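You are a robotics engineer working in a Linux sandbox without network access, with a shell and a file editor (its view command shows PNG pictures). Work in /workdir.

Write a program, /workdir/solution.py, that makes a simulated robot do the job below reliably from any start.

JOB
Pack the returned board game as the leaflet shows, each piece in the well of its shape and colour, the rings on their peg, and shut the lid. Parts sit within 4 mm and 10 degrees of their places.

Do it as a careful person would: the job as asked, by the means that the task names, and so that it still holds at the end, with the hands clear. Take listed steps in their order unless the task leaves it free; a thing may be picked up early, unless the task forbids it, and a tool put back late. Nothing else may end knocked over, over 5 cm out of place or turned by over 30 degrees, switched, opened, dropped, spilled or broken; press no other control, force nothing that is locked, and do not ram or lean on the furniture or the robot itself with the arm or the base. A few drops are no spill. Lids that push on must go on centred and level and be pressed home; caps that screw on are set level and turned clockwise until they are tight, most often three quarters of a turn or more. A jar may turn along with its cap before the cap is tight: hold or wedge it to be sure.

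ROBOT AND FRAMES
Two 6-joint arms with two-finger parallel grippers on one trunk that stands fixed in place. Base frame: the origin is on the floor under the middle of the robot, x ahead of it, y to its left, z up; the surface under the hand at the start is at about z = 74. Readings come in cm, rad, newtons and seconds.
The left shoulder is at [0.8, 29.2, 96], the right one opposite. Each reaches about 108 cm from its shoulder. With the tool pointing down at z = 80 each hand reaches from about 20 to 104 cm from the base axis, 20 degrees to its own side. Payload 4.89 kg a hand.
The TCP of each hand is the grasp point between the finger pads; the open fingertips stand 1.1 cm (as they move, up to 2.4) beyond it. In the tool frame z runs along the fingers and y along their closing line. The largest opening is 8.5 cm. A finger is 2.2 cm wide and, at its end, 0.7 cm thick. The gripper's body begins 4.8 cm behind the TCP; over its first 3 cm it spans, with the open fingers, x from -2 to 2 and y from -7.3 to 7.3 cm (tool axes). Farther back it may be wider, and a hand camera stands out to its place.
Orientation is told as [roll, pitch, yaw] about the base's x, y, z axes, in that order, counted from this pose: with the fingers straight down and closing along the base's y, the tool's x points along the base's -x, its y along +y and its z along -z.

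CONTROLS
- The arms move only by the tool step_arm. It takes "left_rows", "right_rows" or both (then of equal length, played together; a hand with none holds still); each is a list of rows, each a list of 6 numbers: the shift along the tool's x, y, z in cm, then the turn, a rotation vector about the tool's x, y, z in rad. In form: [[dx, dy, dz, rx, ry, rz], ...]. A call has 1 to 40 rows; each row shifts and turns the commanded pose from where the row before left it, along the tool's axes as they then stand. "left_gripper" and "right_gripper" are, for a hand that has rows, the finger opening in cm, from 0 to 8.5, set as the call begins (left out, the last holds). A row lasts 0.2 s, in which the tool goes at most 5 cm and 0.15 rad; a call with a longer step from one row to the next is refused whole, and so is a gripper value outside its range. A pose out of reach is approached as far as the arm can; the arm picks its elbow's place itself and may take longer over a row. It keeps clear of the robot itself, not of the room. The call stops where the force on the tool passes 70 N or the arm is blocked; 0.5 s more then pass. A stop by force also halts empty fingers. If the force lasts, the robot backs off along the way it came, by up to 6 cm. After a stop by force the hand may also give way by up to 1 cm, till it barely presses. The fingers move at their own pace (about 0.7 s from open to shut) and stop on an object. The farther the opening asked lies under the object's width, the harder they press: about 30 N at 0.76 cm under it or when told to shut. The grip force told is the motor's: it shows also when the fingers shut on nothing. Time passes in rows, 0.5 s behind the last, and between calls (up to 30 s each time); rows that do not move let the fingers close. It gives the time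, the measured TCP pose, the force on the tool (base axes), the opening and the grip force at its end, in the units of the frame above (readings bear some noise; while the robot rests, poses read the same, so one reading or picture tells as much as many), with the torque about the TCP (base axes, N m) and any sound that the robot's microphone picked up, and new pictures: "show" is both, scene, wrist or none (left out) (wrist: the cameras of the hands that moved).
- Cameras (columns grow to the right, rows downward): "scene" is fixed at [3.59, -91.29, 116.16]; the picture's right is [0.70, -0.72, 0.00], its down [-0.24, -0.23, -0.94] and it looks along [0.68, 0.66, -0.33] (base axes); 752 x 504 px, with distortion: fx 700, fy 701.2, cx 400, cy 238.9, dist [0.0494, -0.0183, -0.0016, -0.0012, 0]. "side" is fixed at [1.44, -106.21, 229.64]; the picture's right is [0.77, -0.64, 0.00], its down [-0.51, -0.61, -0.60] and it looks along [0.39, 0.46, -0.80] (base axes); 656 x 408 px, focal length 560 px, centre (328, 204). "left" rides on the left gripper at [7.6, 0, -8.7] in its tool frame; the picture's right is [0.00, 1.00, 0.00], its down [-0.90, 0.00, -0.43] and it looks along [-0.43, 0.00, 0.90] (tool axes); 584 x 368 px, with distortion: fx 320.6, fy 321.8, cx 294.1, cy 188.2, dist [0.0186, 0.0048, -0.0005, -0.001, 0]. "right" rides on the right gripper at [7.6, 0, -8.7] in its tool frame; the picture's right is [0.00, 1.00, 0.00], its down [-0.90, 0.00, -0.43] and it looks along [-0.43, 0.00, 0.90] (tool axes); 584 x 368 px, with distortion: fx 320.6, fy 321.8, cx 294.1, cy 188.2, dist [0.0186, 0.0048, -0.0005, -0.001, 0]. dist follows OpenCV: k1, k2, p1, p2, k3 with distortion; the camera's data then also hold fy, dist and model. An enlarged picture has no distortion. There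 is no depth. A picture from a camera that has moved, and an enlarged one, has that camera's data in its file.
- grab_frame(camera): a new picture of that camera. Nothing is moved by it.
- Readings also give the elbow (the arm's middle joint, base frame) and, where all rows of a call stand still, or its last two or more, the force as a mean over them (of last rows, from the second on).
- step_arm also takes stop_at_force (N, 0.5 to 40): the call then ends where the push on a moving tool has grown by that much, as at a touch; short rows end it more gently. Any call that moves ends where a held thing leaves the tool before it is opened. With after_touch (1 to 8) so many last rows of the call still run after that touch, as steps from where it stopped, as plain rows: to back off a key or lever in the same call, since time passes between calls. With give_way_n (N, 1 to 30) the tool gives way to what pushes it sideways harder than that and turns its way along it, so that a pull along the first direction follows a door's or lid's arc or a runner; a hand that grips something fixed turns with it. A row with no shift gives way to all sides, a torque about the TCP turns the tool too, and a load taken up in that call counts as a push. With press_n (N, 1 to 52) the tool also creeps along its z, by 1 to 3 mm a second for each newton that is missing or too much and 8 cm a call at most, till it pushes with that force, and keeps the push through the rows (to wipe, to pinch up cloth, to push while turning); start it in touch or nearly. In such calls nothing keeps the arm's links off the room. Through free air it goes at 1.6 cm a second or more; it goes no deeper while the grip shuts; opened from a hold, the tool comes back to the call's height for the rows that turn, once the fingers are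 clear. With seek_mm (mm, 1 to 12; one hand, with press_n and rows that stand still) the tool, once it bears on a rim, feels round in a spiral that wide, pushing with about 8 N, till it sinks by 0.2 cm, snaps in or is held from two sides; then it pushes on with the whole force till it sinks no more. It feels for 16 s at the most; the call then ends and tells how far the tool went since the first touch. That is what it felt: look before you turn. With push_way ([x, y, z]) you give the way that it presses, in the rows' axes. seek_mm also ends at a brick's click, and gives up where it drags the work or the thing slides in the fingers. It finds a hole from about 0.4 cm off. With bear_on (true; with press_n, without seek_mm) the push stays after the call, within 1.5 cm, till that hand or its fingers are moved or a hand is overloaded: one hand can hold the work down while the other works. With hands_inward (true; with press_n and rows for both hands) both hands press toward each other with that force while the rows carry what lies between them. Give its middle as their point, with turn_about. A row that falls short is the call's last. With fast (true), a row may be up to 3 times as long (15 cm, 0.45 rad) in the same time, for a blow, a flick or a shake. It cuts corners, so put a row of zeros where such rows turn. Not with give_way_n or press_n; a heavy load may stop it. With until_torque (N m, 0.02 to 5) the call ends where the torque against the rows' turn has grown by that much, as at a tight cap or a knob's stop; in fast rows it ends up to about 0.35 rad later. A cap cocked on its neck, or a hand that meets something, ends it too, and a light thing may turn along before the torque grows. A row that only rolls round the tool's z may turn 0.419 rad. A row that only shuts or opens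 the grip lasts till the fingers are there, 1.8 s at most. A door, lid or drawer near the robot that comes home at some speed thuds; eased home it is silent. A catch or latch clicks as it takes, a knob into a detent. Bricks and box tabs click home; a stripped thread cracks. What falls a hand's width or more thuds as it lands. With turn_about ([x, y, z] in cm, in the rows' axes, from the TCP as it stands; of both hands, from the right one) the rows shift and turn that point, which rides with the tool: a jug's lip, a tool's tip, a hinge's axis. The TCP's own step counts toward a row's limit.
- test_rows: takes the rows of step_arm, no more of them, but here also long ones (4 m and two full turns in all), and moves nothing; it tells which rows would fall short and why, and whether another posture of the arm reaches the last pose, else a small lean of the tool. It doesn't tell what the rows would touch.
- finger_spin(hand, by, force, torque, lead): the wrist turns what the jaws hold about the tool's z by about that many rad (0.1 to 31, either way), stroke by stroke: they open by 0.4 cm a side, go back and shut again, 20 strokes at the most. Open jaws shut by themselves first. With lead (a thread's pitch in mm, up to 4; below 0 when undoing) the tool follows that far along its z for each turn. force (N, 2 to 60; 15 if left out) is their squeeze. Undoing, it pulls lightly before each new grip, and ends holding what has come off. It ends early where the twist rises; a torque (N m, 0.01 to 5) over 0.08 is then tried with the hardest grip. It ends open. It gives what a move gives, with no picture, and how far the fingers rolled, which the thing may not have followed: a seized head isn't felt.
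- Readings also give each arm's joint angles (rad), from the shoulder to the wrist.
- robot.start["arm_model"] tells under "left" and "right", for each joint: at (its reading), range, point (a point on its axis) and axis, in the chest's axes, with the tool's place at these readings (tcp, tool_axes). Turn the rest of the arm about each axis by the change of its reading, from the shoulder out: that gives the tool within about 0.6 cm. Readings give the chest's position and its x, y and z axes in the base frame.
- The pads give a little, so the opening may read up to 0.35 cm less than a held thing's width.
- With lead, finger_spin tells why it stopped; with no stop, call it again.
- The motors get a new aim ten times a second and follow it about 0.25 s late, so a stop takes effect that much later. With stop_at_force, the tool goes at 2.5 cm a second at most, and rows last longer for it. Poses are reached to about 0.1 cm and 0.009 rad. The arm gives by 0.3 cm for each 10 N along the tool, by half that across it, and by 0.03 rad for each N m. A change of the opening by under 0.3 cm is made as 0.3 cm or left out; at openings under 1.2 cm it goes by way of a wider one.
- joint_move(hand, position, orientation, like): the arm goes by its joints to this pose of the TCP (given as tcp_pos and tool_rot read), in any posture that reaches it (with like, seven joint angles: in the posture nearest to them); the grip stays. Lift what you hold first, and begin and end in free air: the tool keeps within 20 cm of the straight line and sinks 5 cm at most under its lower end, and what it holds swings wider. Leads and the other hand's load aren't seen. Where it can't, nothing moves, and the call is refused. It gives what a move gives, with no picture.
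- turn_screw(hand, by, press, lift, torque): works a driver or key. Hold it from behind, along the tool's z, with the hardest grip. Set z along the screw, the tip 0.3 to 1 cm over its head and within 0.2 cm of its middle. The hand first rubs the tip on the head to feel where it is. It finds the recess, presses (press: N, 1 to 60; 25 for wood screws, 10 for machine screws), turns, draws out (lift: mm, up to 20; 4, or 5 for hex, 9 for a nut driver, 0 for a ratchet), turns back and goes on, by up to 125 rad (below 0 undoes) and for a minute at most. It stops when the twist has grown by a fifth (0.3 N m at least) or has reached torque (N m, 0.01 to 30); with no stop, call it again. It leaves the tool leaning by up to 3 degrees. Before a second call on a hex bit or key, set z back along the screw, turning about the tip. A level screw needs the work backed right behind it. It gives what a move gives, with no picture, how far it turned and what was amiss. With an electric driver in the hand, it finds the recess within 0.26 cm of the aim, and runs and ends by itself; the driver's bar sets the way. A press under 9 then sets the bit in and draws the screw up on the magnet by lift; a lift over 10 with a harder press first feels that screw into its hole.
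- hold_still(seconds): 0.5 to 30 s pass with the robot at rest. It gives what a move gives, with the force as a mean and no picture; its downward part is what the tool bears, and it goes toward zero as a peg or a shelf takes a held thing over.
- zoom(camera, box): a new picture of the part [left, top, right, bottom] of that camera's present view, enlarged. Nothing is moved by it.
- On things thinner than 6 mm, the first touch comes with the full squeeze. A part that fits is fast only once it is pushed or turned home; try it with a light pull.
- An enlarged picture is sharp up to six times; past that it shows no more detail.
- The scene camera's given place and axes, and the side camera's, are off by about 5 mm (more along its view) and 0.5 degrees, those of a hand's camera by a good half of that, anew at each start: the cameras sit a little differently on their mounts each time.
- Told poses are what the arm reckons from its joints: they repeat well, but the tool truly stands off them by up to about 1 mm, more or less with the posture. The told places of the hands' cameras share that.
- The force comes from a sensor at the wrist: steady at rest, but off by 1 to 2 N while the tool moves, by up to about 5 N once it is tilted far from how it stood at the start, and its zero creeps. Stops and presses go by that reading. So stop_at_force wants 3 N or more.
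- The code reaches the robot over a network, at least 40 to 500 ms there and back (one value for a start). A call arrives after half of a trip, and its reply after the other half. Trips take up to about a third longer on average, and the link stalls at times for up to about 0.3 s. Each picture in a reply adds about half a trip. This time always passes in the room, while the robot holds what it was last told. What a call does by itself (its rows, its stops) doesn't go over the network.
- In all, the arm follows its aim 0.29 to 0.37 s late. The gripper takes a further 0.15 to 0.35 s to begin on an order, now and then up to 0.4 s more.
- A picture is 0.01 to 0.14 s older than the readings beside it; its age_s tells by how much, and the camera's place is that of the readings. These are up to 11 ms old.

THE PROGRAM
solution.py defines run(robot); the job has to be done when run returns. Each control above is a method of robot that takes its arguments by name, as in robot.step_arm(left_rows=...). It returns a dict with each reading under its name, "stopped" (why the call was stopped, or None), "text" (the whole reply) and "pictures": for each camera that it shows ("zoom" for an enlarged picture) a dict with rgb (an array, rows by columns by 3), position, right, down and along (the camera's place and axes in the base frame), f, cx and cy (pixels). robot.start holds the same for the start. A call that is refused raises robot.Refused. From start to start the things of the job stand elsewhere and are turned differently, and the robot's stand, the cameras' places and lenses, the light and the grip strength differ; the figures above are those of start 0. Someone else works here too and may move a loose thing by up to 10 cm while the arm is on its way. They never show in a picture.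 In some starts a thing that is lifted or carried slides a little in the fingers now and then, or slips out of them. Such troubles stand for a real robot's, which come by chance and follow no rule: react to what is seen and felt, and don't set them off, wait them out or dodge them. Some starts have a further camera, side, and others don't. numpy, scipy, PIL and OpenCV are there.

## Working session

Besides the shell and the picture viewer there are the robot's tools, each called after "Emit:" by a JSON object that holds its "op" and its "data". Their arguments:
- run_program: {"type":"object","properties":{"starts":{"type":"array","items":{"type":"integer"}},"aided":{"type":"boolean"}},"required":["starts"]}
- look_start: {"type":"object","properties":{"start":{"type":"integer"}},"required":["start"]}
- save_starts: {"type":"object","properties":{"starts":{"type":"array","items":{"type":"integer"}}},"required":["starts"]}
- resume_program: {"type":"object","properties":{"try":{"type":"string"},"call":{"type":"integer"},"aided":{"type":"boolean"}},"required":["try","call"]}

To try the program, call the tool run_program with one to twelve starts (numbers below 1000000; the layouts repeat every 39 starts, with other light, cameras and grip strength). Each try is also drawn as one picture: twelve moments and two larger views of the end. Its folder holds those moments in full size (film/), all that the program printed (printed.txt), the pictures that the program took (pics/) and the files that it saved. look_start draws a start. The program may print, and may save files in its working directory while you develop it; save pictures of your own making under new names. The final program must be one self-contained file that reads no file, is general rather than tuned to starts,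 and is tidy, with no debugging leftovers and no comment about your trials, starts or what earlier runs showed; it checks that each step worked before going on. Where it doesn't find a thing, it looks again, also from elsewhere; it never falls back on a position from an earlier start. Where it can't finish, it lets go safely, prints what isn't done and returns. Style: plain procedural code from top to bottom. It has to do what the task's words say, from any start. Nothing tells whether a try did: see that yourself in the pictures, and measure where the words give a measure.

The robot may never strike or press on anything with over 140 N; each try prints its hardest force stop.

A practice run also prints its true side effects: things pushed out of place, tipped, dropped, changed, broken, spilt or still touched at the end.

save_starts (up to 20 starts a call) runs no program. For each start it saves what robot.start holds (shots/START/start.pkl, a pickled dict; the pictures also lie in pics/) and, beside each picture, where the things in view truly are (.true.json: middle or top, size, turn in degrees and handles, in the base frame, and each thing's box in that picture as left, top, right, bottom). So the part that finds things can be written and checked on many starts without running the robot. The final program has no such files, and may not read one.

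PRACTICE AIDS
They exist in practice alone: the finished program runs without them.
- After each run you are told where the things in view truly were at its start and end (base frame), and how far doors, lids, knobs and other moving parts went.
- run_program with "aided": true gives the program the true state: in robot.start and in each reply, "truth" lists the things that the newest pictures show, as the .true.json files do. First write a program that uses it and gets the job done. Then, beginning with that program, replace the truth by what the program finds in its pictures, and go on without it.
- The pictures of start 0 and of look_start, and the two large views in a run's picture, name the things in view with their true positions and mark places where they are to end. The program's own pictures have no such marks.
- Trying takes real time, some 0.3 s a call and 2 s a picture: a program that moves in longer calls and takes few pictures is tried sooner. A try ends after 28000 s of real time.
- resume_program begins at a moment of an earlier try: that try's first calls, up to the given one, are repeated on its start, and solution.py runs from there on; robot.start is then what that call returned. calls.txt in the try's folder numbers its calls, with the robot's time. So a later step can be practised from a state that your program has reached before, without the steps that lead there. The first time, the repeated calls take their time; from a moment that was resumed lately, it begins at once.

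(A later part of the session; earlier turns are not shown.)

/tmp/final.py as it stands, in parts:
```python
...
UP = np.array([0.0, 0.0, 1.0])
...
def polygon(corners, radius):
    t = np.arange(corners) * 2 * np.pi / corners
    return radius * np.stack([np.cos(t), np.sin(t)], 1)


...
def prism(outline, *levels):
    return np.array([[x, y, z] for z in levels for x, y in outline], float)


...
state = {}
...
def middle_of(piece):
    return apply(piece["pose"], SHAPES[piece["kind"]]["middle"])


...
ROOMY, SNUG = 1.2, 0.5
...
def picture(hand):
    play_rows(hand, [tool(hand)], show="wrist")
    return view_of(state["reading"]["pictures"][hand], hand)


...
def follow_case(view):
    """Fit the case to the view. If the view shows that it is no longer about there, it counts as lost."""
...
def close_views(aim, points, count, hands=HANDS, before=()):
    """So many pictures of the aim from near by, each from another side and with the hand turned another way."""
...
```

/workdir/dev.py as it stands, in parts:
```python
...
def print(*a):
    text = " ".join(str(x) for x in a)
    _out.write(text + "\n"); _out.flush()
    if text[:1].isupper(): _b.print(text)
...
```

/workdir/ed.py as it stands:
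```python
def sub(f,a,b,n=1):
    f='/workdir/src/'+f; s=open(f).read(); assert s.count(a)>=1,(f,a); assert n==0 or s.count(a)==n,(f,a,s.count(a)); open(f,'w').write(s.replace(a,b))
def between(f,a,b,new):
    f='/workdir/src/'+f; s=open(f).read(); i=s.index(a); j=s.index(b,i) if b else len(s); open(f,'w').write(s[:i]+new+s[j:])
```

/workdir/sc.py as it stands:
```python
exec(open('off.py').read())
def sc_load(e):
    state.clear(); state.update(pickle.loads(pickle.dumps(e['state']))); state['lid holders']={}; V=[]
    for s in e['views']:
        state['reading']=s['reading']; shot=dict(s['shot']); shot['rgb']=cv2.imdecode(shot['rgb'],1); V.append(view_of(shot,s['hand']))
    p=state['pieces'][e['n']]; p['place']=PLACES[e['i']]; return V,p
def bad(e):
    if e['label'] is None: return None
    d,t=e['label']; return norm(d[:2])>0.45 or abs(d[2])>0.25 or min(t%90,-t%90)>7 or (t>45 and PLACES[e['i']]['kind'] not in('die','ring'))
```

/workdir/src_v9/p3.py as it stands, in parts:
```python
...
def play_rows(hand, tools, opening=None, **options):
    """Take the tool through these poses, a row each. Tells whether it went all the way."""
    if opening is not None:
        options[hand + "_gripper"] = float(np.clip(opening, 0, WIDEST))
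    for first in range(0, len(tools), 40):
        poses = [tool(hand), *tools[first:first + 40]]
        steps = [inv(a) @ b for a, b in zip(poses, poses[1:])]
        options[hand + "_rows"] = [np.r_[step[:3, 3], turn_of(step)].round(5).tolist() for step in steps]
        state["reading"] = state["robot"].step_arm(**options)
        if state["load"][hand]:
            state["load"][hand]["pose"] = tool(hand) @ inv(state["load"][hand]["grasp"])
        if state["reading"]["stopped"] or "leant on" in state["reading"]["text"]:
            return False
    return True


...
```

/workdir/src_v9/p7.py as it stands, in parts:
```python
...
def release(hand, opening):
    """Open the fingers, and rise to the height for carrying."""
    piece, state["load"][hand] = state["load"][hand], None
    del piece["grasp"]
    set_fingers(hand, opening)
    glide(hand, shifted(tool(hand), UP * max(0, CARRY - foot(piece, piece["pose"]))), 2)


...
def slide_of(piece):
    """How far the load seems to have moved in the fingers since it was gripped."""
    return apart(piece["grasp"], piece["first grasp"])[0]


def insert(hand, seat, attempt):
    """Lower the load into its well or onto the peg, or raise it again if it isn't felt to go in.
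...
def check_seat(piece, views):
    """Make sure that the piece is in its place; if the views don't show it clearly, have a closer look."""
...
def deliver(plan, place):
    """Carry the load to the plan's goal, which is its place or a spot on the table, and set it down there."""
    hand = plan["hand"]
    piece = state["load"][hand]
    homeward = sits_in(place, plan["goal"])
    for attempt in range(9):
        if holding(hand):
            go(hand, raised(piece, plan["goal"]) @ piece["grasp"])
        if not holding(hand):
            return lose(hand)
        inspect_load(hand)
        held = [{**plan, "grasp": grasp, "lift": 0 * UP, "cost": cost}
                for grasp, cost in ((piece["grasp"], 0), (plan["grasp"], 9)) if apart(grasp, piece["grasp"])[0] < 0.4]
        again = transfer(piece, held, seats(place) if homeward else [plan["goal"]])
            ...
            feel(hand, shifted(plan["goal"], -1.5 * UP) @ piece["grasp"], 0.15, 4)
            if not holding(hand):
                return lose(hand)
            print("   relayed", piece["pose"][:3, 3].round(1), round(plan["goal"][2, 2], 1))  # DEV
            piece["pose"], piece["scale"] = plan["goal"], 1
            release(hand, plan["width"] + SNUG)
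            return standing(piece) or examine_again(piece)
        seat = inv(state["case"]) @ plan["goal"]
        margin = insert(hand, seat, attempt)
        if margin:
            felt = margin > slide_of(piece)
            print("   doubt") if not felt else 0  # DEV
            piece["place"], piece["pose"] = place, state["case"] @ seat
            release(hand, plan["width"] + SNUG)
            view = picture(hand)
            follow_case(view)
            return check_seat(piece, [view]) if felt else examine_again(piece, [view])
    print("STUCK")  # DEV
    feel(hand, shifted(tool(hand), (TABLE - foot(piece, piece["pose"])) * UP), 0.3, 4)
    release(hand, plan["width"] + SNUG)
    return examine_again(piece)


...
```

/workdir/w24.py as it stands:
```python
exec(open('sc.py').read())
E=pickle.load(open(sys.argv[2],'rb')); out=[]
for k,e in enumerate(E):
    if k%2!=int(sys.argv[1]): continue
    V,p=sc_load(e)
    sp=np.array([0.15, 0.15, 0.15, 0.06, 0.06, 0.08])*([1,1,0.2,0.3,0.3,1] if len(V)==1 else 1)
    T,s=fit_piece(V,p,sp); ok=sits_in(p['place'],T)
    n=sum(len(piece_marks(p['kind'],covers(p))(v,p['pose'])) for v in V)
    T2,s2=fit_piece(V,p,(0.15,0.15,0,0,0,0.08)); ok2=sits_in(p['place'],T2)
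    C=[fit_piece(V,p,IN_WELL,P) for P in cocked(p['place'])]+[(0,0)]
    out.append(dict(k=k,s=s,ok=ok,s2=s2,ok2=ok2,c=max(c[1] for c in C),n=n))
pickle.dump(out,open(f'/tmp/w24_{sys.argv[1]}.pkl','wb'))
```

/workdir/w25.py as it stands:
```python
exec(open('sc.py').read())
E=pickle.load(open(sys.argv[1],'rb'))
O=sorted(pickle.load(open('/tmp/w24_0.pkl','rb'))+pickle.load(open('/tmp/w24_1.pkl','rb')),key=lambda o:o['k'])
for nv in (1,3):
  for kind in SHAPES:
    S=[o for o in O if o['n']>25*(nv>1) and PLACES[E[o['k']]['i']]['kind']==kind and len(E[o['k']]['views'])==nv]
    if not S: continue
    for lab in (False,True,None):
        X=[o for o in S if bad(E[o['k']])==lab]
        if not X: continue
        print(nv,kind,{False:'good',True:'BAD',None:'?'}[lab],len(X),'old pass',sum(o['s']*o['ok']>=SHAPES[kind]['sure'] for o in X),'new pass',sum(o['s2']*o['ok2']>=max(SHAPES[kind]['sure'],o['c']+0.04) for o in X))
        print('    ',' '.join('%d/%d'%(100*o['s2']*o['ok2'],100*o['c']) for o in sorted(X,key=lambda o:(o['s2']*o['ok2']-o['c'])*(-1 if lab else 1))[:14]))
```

```bash
cd /workdir && f() { grep -v "picture at" runs/$1/dev.txt | grep -v "^   case" | cut -c1-150 | grep -B$3 -A$4 "$2"; }; f 035_start67 "^white die" 0 12 | head -30; echo ....; f 035_start69 "^white die" 0 14 | head -34; echo ....;  f 035_start78 "0.53\] 0.18" 6 6; echo ...; f 035_start69 "0.49\] 0.25" 6 4; echo; grep -h "seated.*timer" runs/035*/dev.txt | awk '{printf "%s/%s ",$2,$3}'; export OMP_NUM_THREADS=1; python3 w23.py 035 | grep -v "^   case"; (python3 w24.py 0 seats_035.pkl & python3 w24.py 1 seats_035.pkl; wait); python3 w25.py seats_035.pkl | grep -A1 "BAD\|timer\|pack"
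```

```text
white die 148.8
   fit 0.9 True 0.0
   take left [62.4 50.3] 0.83 0.06 0.01 0 1.1
   grip 1.1 [ 0.04  0.01 -0.  ]
   load 0.89 [ 0.  0. -0.] [ 0. -0. -0.]
   TESTCOCK [-0.16 -0.54] [-0.5   0.15  0.78]
   seated 1.01 0.94 [ 0.35 -0.02] die
white die 201.9
   fit 0.87 True 0.0
   take left [74.9 49.3] 0.8 0.04 0.0 0 1.3
   grip 0.8 [ 0.03 -0.    0.  ]
   load 0.87 0.88 [ 0.  0. -0.] [ 0.  0. -0.]
   load 0.26 0.73 0.83 [ 0.    0.   -0.13] [ 0. -0. -0.]
   entry [-0.01 -0.03  1.08]
   down stopped in row 10 [-0.02 -0.06  0.15] 0.13
   seated 1.05 0.95 [-0.03 -0.08] die
purple card pack 247.2
   fit 0.86 True 0.0
   take left [85.7 36.1] 0.76 0.09 0.01 0 1.3
   grip 0.95 [-0.03  0.02  0.  ]
--
white die 2034.9
   fit 1.0 False 0.14
   take right [66.6 -2.5] 0.61 0.14 0.01 16 2.6
   grip 0.84 [ 0.06 -0.   -0.02]
   load 0.6 0.86 [-0.16  0.02  0.35] [-0.   -0.02  0.  ]
   load 0.92 [-0.16  0.04  0.35] [-0.   -0.02  0.  ]
   entry [-0.05  0.01  1.11]
   down stopped in row 13 [-0.02  0.07 -0.25] 0.39
   seated 1.05 1.01 [-0.08  0.  ] die
....
white die 162.6
   fit 0.89 True 0.0
   take right [54.5  3. ] 0.8 0.03 0.01 0 0.6
   grip 0.6 [-0.04 -0.   -0.  ]
  <call 47: stopped in row 12 (right hand): the held thing left the tool; the commanded pose is now th>
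The white die slipped out of the fingers.
   at [ 64.3 -15.8  80.3] [ 5.9 -7.2  6.3] 188.1
   examine die white 4 0.68 [ 4.8 -7.8  2.4] 1
   examine die white 6 0.71 [ 4.7 -7.8  2.3] 1
   fit 0.88 False 0.02
   take right [ 63.7 -14.6] 0.71 0.02 0.01 8 0.4
   grip 0.96 [-0.04  0.   -0.01]
   load 1.0 [ 0. -0. -0.] [ 0. -0. -0.]
   TESTCOCK [0.38 0.07] [0.45 0.07 0.79]
   seated 0.94 0.86 [0.12 0.  ] die
white die 281.9
   fit 0.96 True 0.0
   take left [65.5 25.8] 0.89 0.05 0.07 0 1.1
   grip 0.82 [ 0.   -0.02  0.  ]
   load 0.89 [-0.   -0.01  0.  ] [-0.  0. -0.]
   TESTCOCK [-0.37 -0.21] [-0.36 -0.15  0.8 ]
   doubt
   examine die white 4 0.63 [11.6 -7.1  1.8] 24
   examine die white 6 0.63 [11.6 -7.1  1.8] 23
   fit 1.05 False 0.04
   take left [ 63.9 -21.6] 0.63 0.04 0.02 8 0.7
   grip 1.09 [-0.06 -0.04 -0.01]
   load 0.89 [ 0.   -0.01  0.  ] [0. 0. 0.]
   load 0.63 0.76 0.82 [ 0.01 -0.01  0.05] [ 0. -0.  0.]
   entry [0.05 0.06 1.16]
--
white die 2393.5
   fit 1.0 False 0.03
   take right [ 64.8 -15.7] 0.65 0.03 0.01 8 1.9
....
   fit 1.06 False 0.08
   take right [69.3 -3. ] 0.75 0.08 0.0 8 0.5
   grip 0.92 [0.08 0.   0.01]
   load 0.59 0.59 0.66 0.92 [-0. -0.  0.] [-0.  0.  0.]
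   load 0.63 0.79 0.58 [-0.06 -0.01  0.18] [-0.   -0.04  0.  ]
   entry [-0.05 -0.01  1.07]
   down stopped in row 7  [ 0.   -0.06  0.53] 0.18
   doubt
   examine die white 4 0.64 [ 5.9 -7.3  1.5] 1
   examine die white 6 0.6 [ 5.9 -7.3  1.5] 2
white die 286.5
   fit 0.91 True 0.0
   take left [84.   6.4] 0.8 0.06 0.01 8 1.2
...
   fit 1.03 True 0.0
   take right [ 85.6 -47.7] 0.9 0.13 0.0 0 0.9
   grip 0.86 [-0.02 -0.03 -0.  ]
   load 0.51 0.82 0.64 [-0.01  0.01  0.25] [ 0.   -0.01  0.  ]
   load 0.9 [-0.01  0.    0.25] [-0.   -0.01  0.  ]
   entry [-0.04  0.02  1.1 ]
   down stopped in row 8  [-0.03  0.05  0.49] 0.25
   doubt
   examine boat yellow 4 0.59 [11.5 -2.3  1.9] 0
   examine boat yellow 6 0.59 [11.5 -2.3  1.9] 0
black sand timer 1060.5

0.75/0.28 0.7/0.38 0.78/0.32 0.67/0.4 0.78/0.39 0.69/0.35 0.85/0.26 0.79/0.37 0.78/0.3 0.59/0.34 0.64/0.36 0.37/0.37 0.75/0.57 0.58/0.33 0.61/0.33 0.77/0.36 0.88/0.39 0.82/0.24 0.64/0.37 0.42/0.43 0.58/0.29 0.49/0.3 0.71/0.34 0.72/0.39 0.83/0.29 0.75/0.31 425 {'green boat', 'life ring', 'island tile', 'red boat', 'white die', 'teal card pack', 'sand timer', 'wooden game case', 'purple card pack', 'blue boat', 'yellow boat'}
1 die BAD 14 old pass 5 new pass 2
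     68/53 93/86 101/94 100/96 55/57 97/103 93/100 48/63 57/89 70/103 57/93 62/107 49/105 32/100
1 card pack good 20 old pass 20 new pass 18
     100/98 101/98 99/95 101/95 101/95 88/79 86/76 101/89 100/88 88/76 101/89 101/88 100/86 100/85
1 card pack BAD 3 old pass 2 new pass 0
     83/86 71/86 0/47
--
1 boat BAD 6 old pass 2 new pass 0
     88/94 87/96 43/57 25/41 38/54 0/94
1 sand timer good 11 old pass 11 new pass 11
     75/56 74/53 57/29 77/39 77/36 78/32 75/28 77/29 82/29 82/24 84/26
1 sand timer BAD 2 old pass 1 new pass 0
     42/42 36/37
--
1 island BAD 3 old pass 0 new pass 0
     49/65 50/67 53/75
--
3 card pack good 20 old pass 20 new pass 20
     85/78 98/82 92/76 93/75 88/68 96/74 87/64 85/61 100/76 96/70 100/74 94/68 99/71 94/64
--
3 sand timer good 10 old pass 10 new pass 10
     58/37 59/32 65/35 67/35 69/37 66/33 72/38 77/35 75/32 86/39
```

```bash
cd /workdir && python3 - <<'E'
from ed import *
between('p7.py','        margin = insert(hand, seat, attempt)','    print("STUCK")','''        margin = insert(hand, seat, attempt)
        if margin:
            piece["place"], piece["pose"], doubt = place, state["case"] @ seat, margin < slide_of(piece)
            print("   doubt") if doubt else 0  # DEV
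            release(hand, plan["width"] + SNUG)
            views, aim = [picture(hand)], middle_of(piece) + 2.5 * UP
            views += close_views(aim, aim + prism(polygon(12, 4), -2), 2, before=views) if doubt else []
            for view in views:
                follow_case(view)
            return check_seat(piece, views)
''')
sub('p7.py','''    """Carry the load to the plan's goal, which is its place or a spot on the table, and set it down there."""
''','''    """Carry the load to the plan's goal, which is its place or a spot on the table, and set it down there.

    If it has slid so far in the fingers that the depth doesn't prove it home, it is looked at from more sides.
    """
''')
sub('p7.py','''    del piece["grasp"]
''','''    del piece["grasp"], piece["first grasp"]
''')
E
./fin.sh /tmp/final.py; python3 lint.py /tmp/final.py; sed -n '/handling the pieces/,/the lid$/p' /tmp/final.py
```

```text
2192 lines
# ---------------------------------------------------------------- handling the pieces

def holding(hand):
    return state["reading"][hand + "_gripper_force"] > 6 and opening_of(hand) > 0.6


def feel(hand, goal, step, force=5):
    """Go straight to the goal in short rows, till the tool touches something. Tells whether the way was free."""
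    a, b = stances_of(hand, np.array([tool(hand), goal]))
    return play_rows(hand, tools_at(np.linspace(a, b, int(span(a, b) / step) + 2)[1:]), stop_at_force=force)


def release(hand, opening):
    """Open the fingers, and rise to the height for carrying."""
    piece, state["load"][hand] = state["load"][hand], None
    del piece["grasp"], piece["first grasp"]
    set_fingers(hand, opening)
    glide(hand, shifted(tool(hand), UP * max(0, CARRY - foot(piece, piece["pose"]))), 2)


def lose(hand):
    """The load has left the fingers: let it come to rest, and look where it went."""
    piece = state["load"][hand]
    print(f"The {piece['colour']} {piece['kind']} slipped out of the fingers.")
    release(hand, opening_of(hand) + SNUG)
    state["reading"] = state["robot"].hold_still(seconds=4)
    examine_again(piece, [picture(hand)])


def fit_load(view, kind, T, spread):
    """The pose near T in which a gripped piece's edges fit the view, and the share of them that fit.

    The spreads count along and about upright axes whose y is the closing line.
    """
    y, place = view["tool"][:3, 1], view["tool"][:3, 3]
    T, _, support = refine([view], T, piece_marks(kind, lid_bodies()), spread, (0.25, 0.15, 0.1),
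                           frame(y, unit(UP - y * y[2]), place))
    return T, support


def take(piece, plan):
    """Have a close look at the piece, and take it up if the plan still suits. Tells whether it was gripped."""
    hand, grasp, width, opening = plan["hand"], plan["grasp"], plan["width"], plan["opening"]
    kind, planned = piece["kind"], piece["pose"]
    if not upright(planned) and piece["scale"] < EXAMINED:
        examine_again(piece)
        return False
    if not go(hand, shifted(planned, plan["lift"]) @ grasp, opening):
        return False
    view = picture(hand)
    seen = any(piece is fresh for fresh in notice(view)) and standing(piece)
    if piece["score"]:
        T, support = fit_piece([view], piece, STANDING if standing(piece) else (0.2, 0.2, 0.02, 0.02, 0.02, 0.05))
        if support > (0.35 if apart(T, piece["pose"])[0] < 0.1 else 0.5):
            piece["pose"] = T
        elif not seen and (standing(piece) or state["tries"] % 2):
            examine_again(piece, [view])
    shift, turn = apart(planned, piece["pose"])
    goal, above = piece["pose"] @ grasp, shifted(piece["pose"], plan["lift"]) @ grasp
    if (not piece["score"] or piece["kind"] != kind or shift > 1 or turn > 0.25
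            or clearance(hand, goal[None], opening, obstacles(hand, None, plan["short"]))[0] < -0.1):
        return False
    glide(hand, above)
    free = feel(hand, shifted(goal, 1.8 * unit(plan["lift"])), 0.5) and feel(hand, goal, 0.3)
    if free and apart(tool(hand), goal)[0] > 0.15:
        feel(hand, goal, 0.1)
    if free or apart(tool(hand), goal)[0] < 1.5 * plan["short"]:
        set_fingers(hand, width - 0.6)
    gripped = holding(hand) and abs(opening_of(hand) - width) < 0.35
    if gripped:
        grasp = grasp @ pose((inv(goal) @ tool(hand))[:3, 3] * [1, 0, 1])
        T, support = fit_load(picture(hand), kind, tool(hand) @ inv(grasp), (0.15, 0.06, 0, 0, 0.005, 0.01))
        grasp = inv(T) @ tool(hand) if support > 0.5 else grasp
        gripped = not over_case(middle_of(piece)) or feel(hand, shifted(tool(hand), 0.3 * plan["lift"]), 0.3, 4)
    if not gripped:
        set_fingers(hand, opening)
        glide(hand, above)
        if not standing(piece) or state["tries"] > 1:
            examine_again(piece)
        return False
    piece.update({"grasp": grasp, "first grasp": grasp, "place": None})
    state["load"][hand] = piece
    glide(hand, above, 2)
    return True


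# How a load may have moved in the fingers: how unlikely that is, its shift, sag and pitch, and the spreads.
SLIDES = ([(0, (0, 0, 0), (0, 0.03, 0, 0, 0, 0.005))]
          + [(0.08, (0, sag, 0), (0, 0.03, 0.15, 0, 0.02, 0.005)) for sag in (0, 0.3, 0.6, 0.9)]
          + [(0.22, (x, 0, 0), (0.15, 0.03, 0, 0, 0.02, 0.005)) for x in (0, -0.35, 0.35)]
          + [(0.35, slide, (0.2, 0.06, 0.15, 0, 0.06, 0.01))
             for slide in grid((0, -0.4, 0.4), (0, 0.4, 0.9, -0.4), (0, -0.2, 0.2))])


def inspect_load(hand):
    """See how the load sits in the fingers, and where the case is."""
    piece, view = state["load"][hand], picture(hand)
    best, merit = piece["pose"], 0.25
    for cost, (x, sag, pitch), spread in SLIDES:
        if merit + cost < 0.95:
            start = shifted(tool(hand), -sag * UP) @ pose((x, 0, 0), (0, pitch, 0)) @ inv(piece["grasp"])
            T, support = fit_load(view, piece["kind"], start, spread)
            support -= cost + 0.8 * apart(T, piece["pose"])[1]
            if support > merit:
                best, merit = T, support
    piece["pose"], piece["grasp"] = best, inv(best) @ tool(hand)
    follow_case(view)


def slide_of(piece):
    """How far the load seems to have moved in the fingers since it was gripped."""
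    return apart(piece["grasp"], piece["first grasp"])[0]


def insert(hand, seat, attempt):
    """Lower the load into its well or onto the peg, or raise it again if it isn't felt to go in.

    Returns by how much it went deeper than it had to, or None.
    """
    piece = state["load"][hand]
    grasp, ring = piece["grasp"], piece["kind"] == "ring"
    entry = (PEG_TOP if ring else RIM) - seat[2, 3]
    aside = 0.13 * polygon(3, 1)[attempt % 3] * (attempt > 1)
    deep_enough = entry - (0.8 if ring else 0.25)

    def lower(height, step):
        goal = shifted(state["case"] @ seat, (*aside, height)) @ piece["grasp"]
        return feel(hand, goal, step, 4) and holding(hand)

    def error():
        return (inv(state["case"] @ seat) @ piece["pose"])[:3, 3]

    if lower(entry + 1.1, 0.5):
        inspect_load(hand)
        shift, turn = apart(grasp, piece["grasp"])
        if (shift < 0.6 and turn < 0.12 and not state["case lost"]
                and lower(entry + 0.6, 0.15) and lower(entry + 0.3, 0.15)):
            lower(-0.5 - slide_of(piece), 0.15)
            for _ in range(3):
                if ring and holding(hand) and 0.45 < error()[2] < deep_enough:
                    lower(-0.5, 0.15)
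            if holding(hand) and error()[2] < deep_enough and norm(error()[:2]) < 0.7:
                return deep_enough - error()[2]
    if holding(hand):
        glide(hand, raised(piece, piece["pose"]) @ piece["grasp"], 2)
    return None


def check_seat(piece, views):
    """Make sure that the piece is in its place; if the views don't show it clearly, have a closer look."""
    T, support = fit_piece(views, piece, IN_WELL)
    rival = max((fit_piece(views, piece, IN_WELL, start)[1] for start in cocked(piece["place"])), default=0)
    support *= sits_in(piece["place"], T)
    if (support < max(SHAPES[piece["kind"]]["sure"], rival + 0.04) and not examine_again(piece, views)
            and support > max(0.4, rival)):
        state["pieces"].append({**piece, "pose": state["case"] @ piece["place"]["pose"]})


def deliver(plan, place):
    """Carry the load to the plan's goal, which is its place or a spot on the table, and set it down there.

    If it has slid so far in the fingers that the depth doesn't prove it home, it is looked at from more sides.
    """
    hand = plan["hand"]
    piece = state["load"][hand]
    homeward = sits_in(place, plan["goal"])
    for attempt in range(9):
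        if holding(hand):
            go(hand, raised(piece, plan["goal"]) @ piece["grasp"])
        if not holding(hand):
            return lose(hand)
        inspect_load(hand)
        held = [{**plan, "grasp": grasp, "lift": 0 * UP, "cost": cost}
                for grasp, cost in ((piece["grasp"], 0), (plan["grasp"], 9)) if apart(grasp, piece["grasp"])[0] < 0.4]
        again = transfer(piece, held, seats(place) if homeward else [plan["goal"]])
        state["blocked"] |= homeward and attempt > 4
        homeward = homeward and again is not None and not state["blocked"] and not state["case lost"]
        if not (again and (homeward or not over_case(again["goal"][:3, 3]))):
            again = relay(piece, held, place) or relay(piece, held, None)
            if not again:
                break
        plan = again
        above = raised(piece, plan["goal"]) @ piece["grasp"]
        if apart(above, tool(hand))[0] > 4 or apart(above, tool(hand))[1] > 0.4 or not glide(hand, above):
            continue
        if not homeward:
            feel(hand, shifted(plan["goal"], UP) @ piece["grasp"], 0.5)
            feel(hand, shifted(plan["goal"], -1.5 * UP) @ piece["grasp"], 0.15, 4)
            if not holding(hand):
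                return lose(hand)
            piece["pose"], piece["scale"] = plan["goal"], 1
            release(hand, plan["width"] + SNUG)
            return standing(piece) or examine_again(piece)
        seat = inv(state["case"]) @ plan["goal"]
        margin = insert(hand, seat, attempt)
        if margin:
            piece["place"], piece["pose"], doubt = place, state["case"] @ seat, margin < slide_of(piece)
            release(hand, plan["width"] + SNUG)
            views, aim = [picture(hand)], middle_of(piece) + 2.5 * UP
            views += close_views(aim, aim + prism(polygon(12, 4), -2), 2, before=views) if doubt else []
            for view in views:
                follow_case(view)
            return check_seat(piece, views)
    feel(hand, shifted(tool(hand), (TABLE - foot(piece, piece["pose"])) * UP), 0.3, 4)
    release(hand, plan["width"] + SNUG)
    return examine_again(piece)


def best_plan(place):
    """A piece for this place, and the plan to put it there or else on a handier spot."""
    options = [(piece, picks(piece)) for piece in loose(place)]
    plans = [(piece, transfer(piece, ways, seats(place))) for piece, ways in options]
    if not any(plan for _, plan in plans):
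        plans = [(piece, relay(piece, ways, place)) for piece, ways in options]
    return min((pair for pair in plans if pair[1]), default=(None, None),
               key=lambda pair: pair[1]["cost"] - 10 * min(pair[0]["score"], 0.6))


# ---------------------------------------------------------------- the lid
```

```bash
cd /workdir && python3 - <<'E'
from ed import *
sub('p3.py','''        state["reading"] = state["robot"].step_arm(**options)
''','''        try:
            state["reading"] = state["robot"].step_arm(**options)
        except state["robot"].Refused as refusal:
            print(f"A move was refused: {refusal}")
            return False
''')
E
BUDGET=1500 ./mk.sh; grep -n "^COCK\|^DROP" solution.py; du -sh runs; df -h /workdir | tail -1
```

```text
2272:DROP = 0
2286:COCK = 0
14G	runs
/dev/vda        252G   16G   66G  19% /
```

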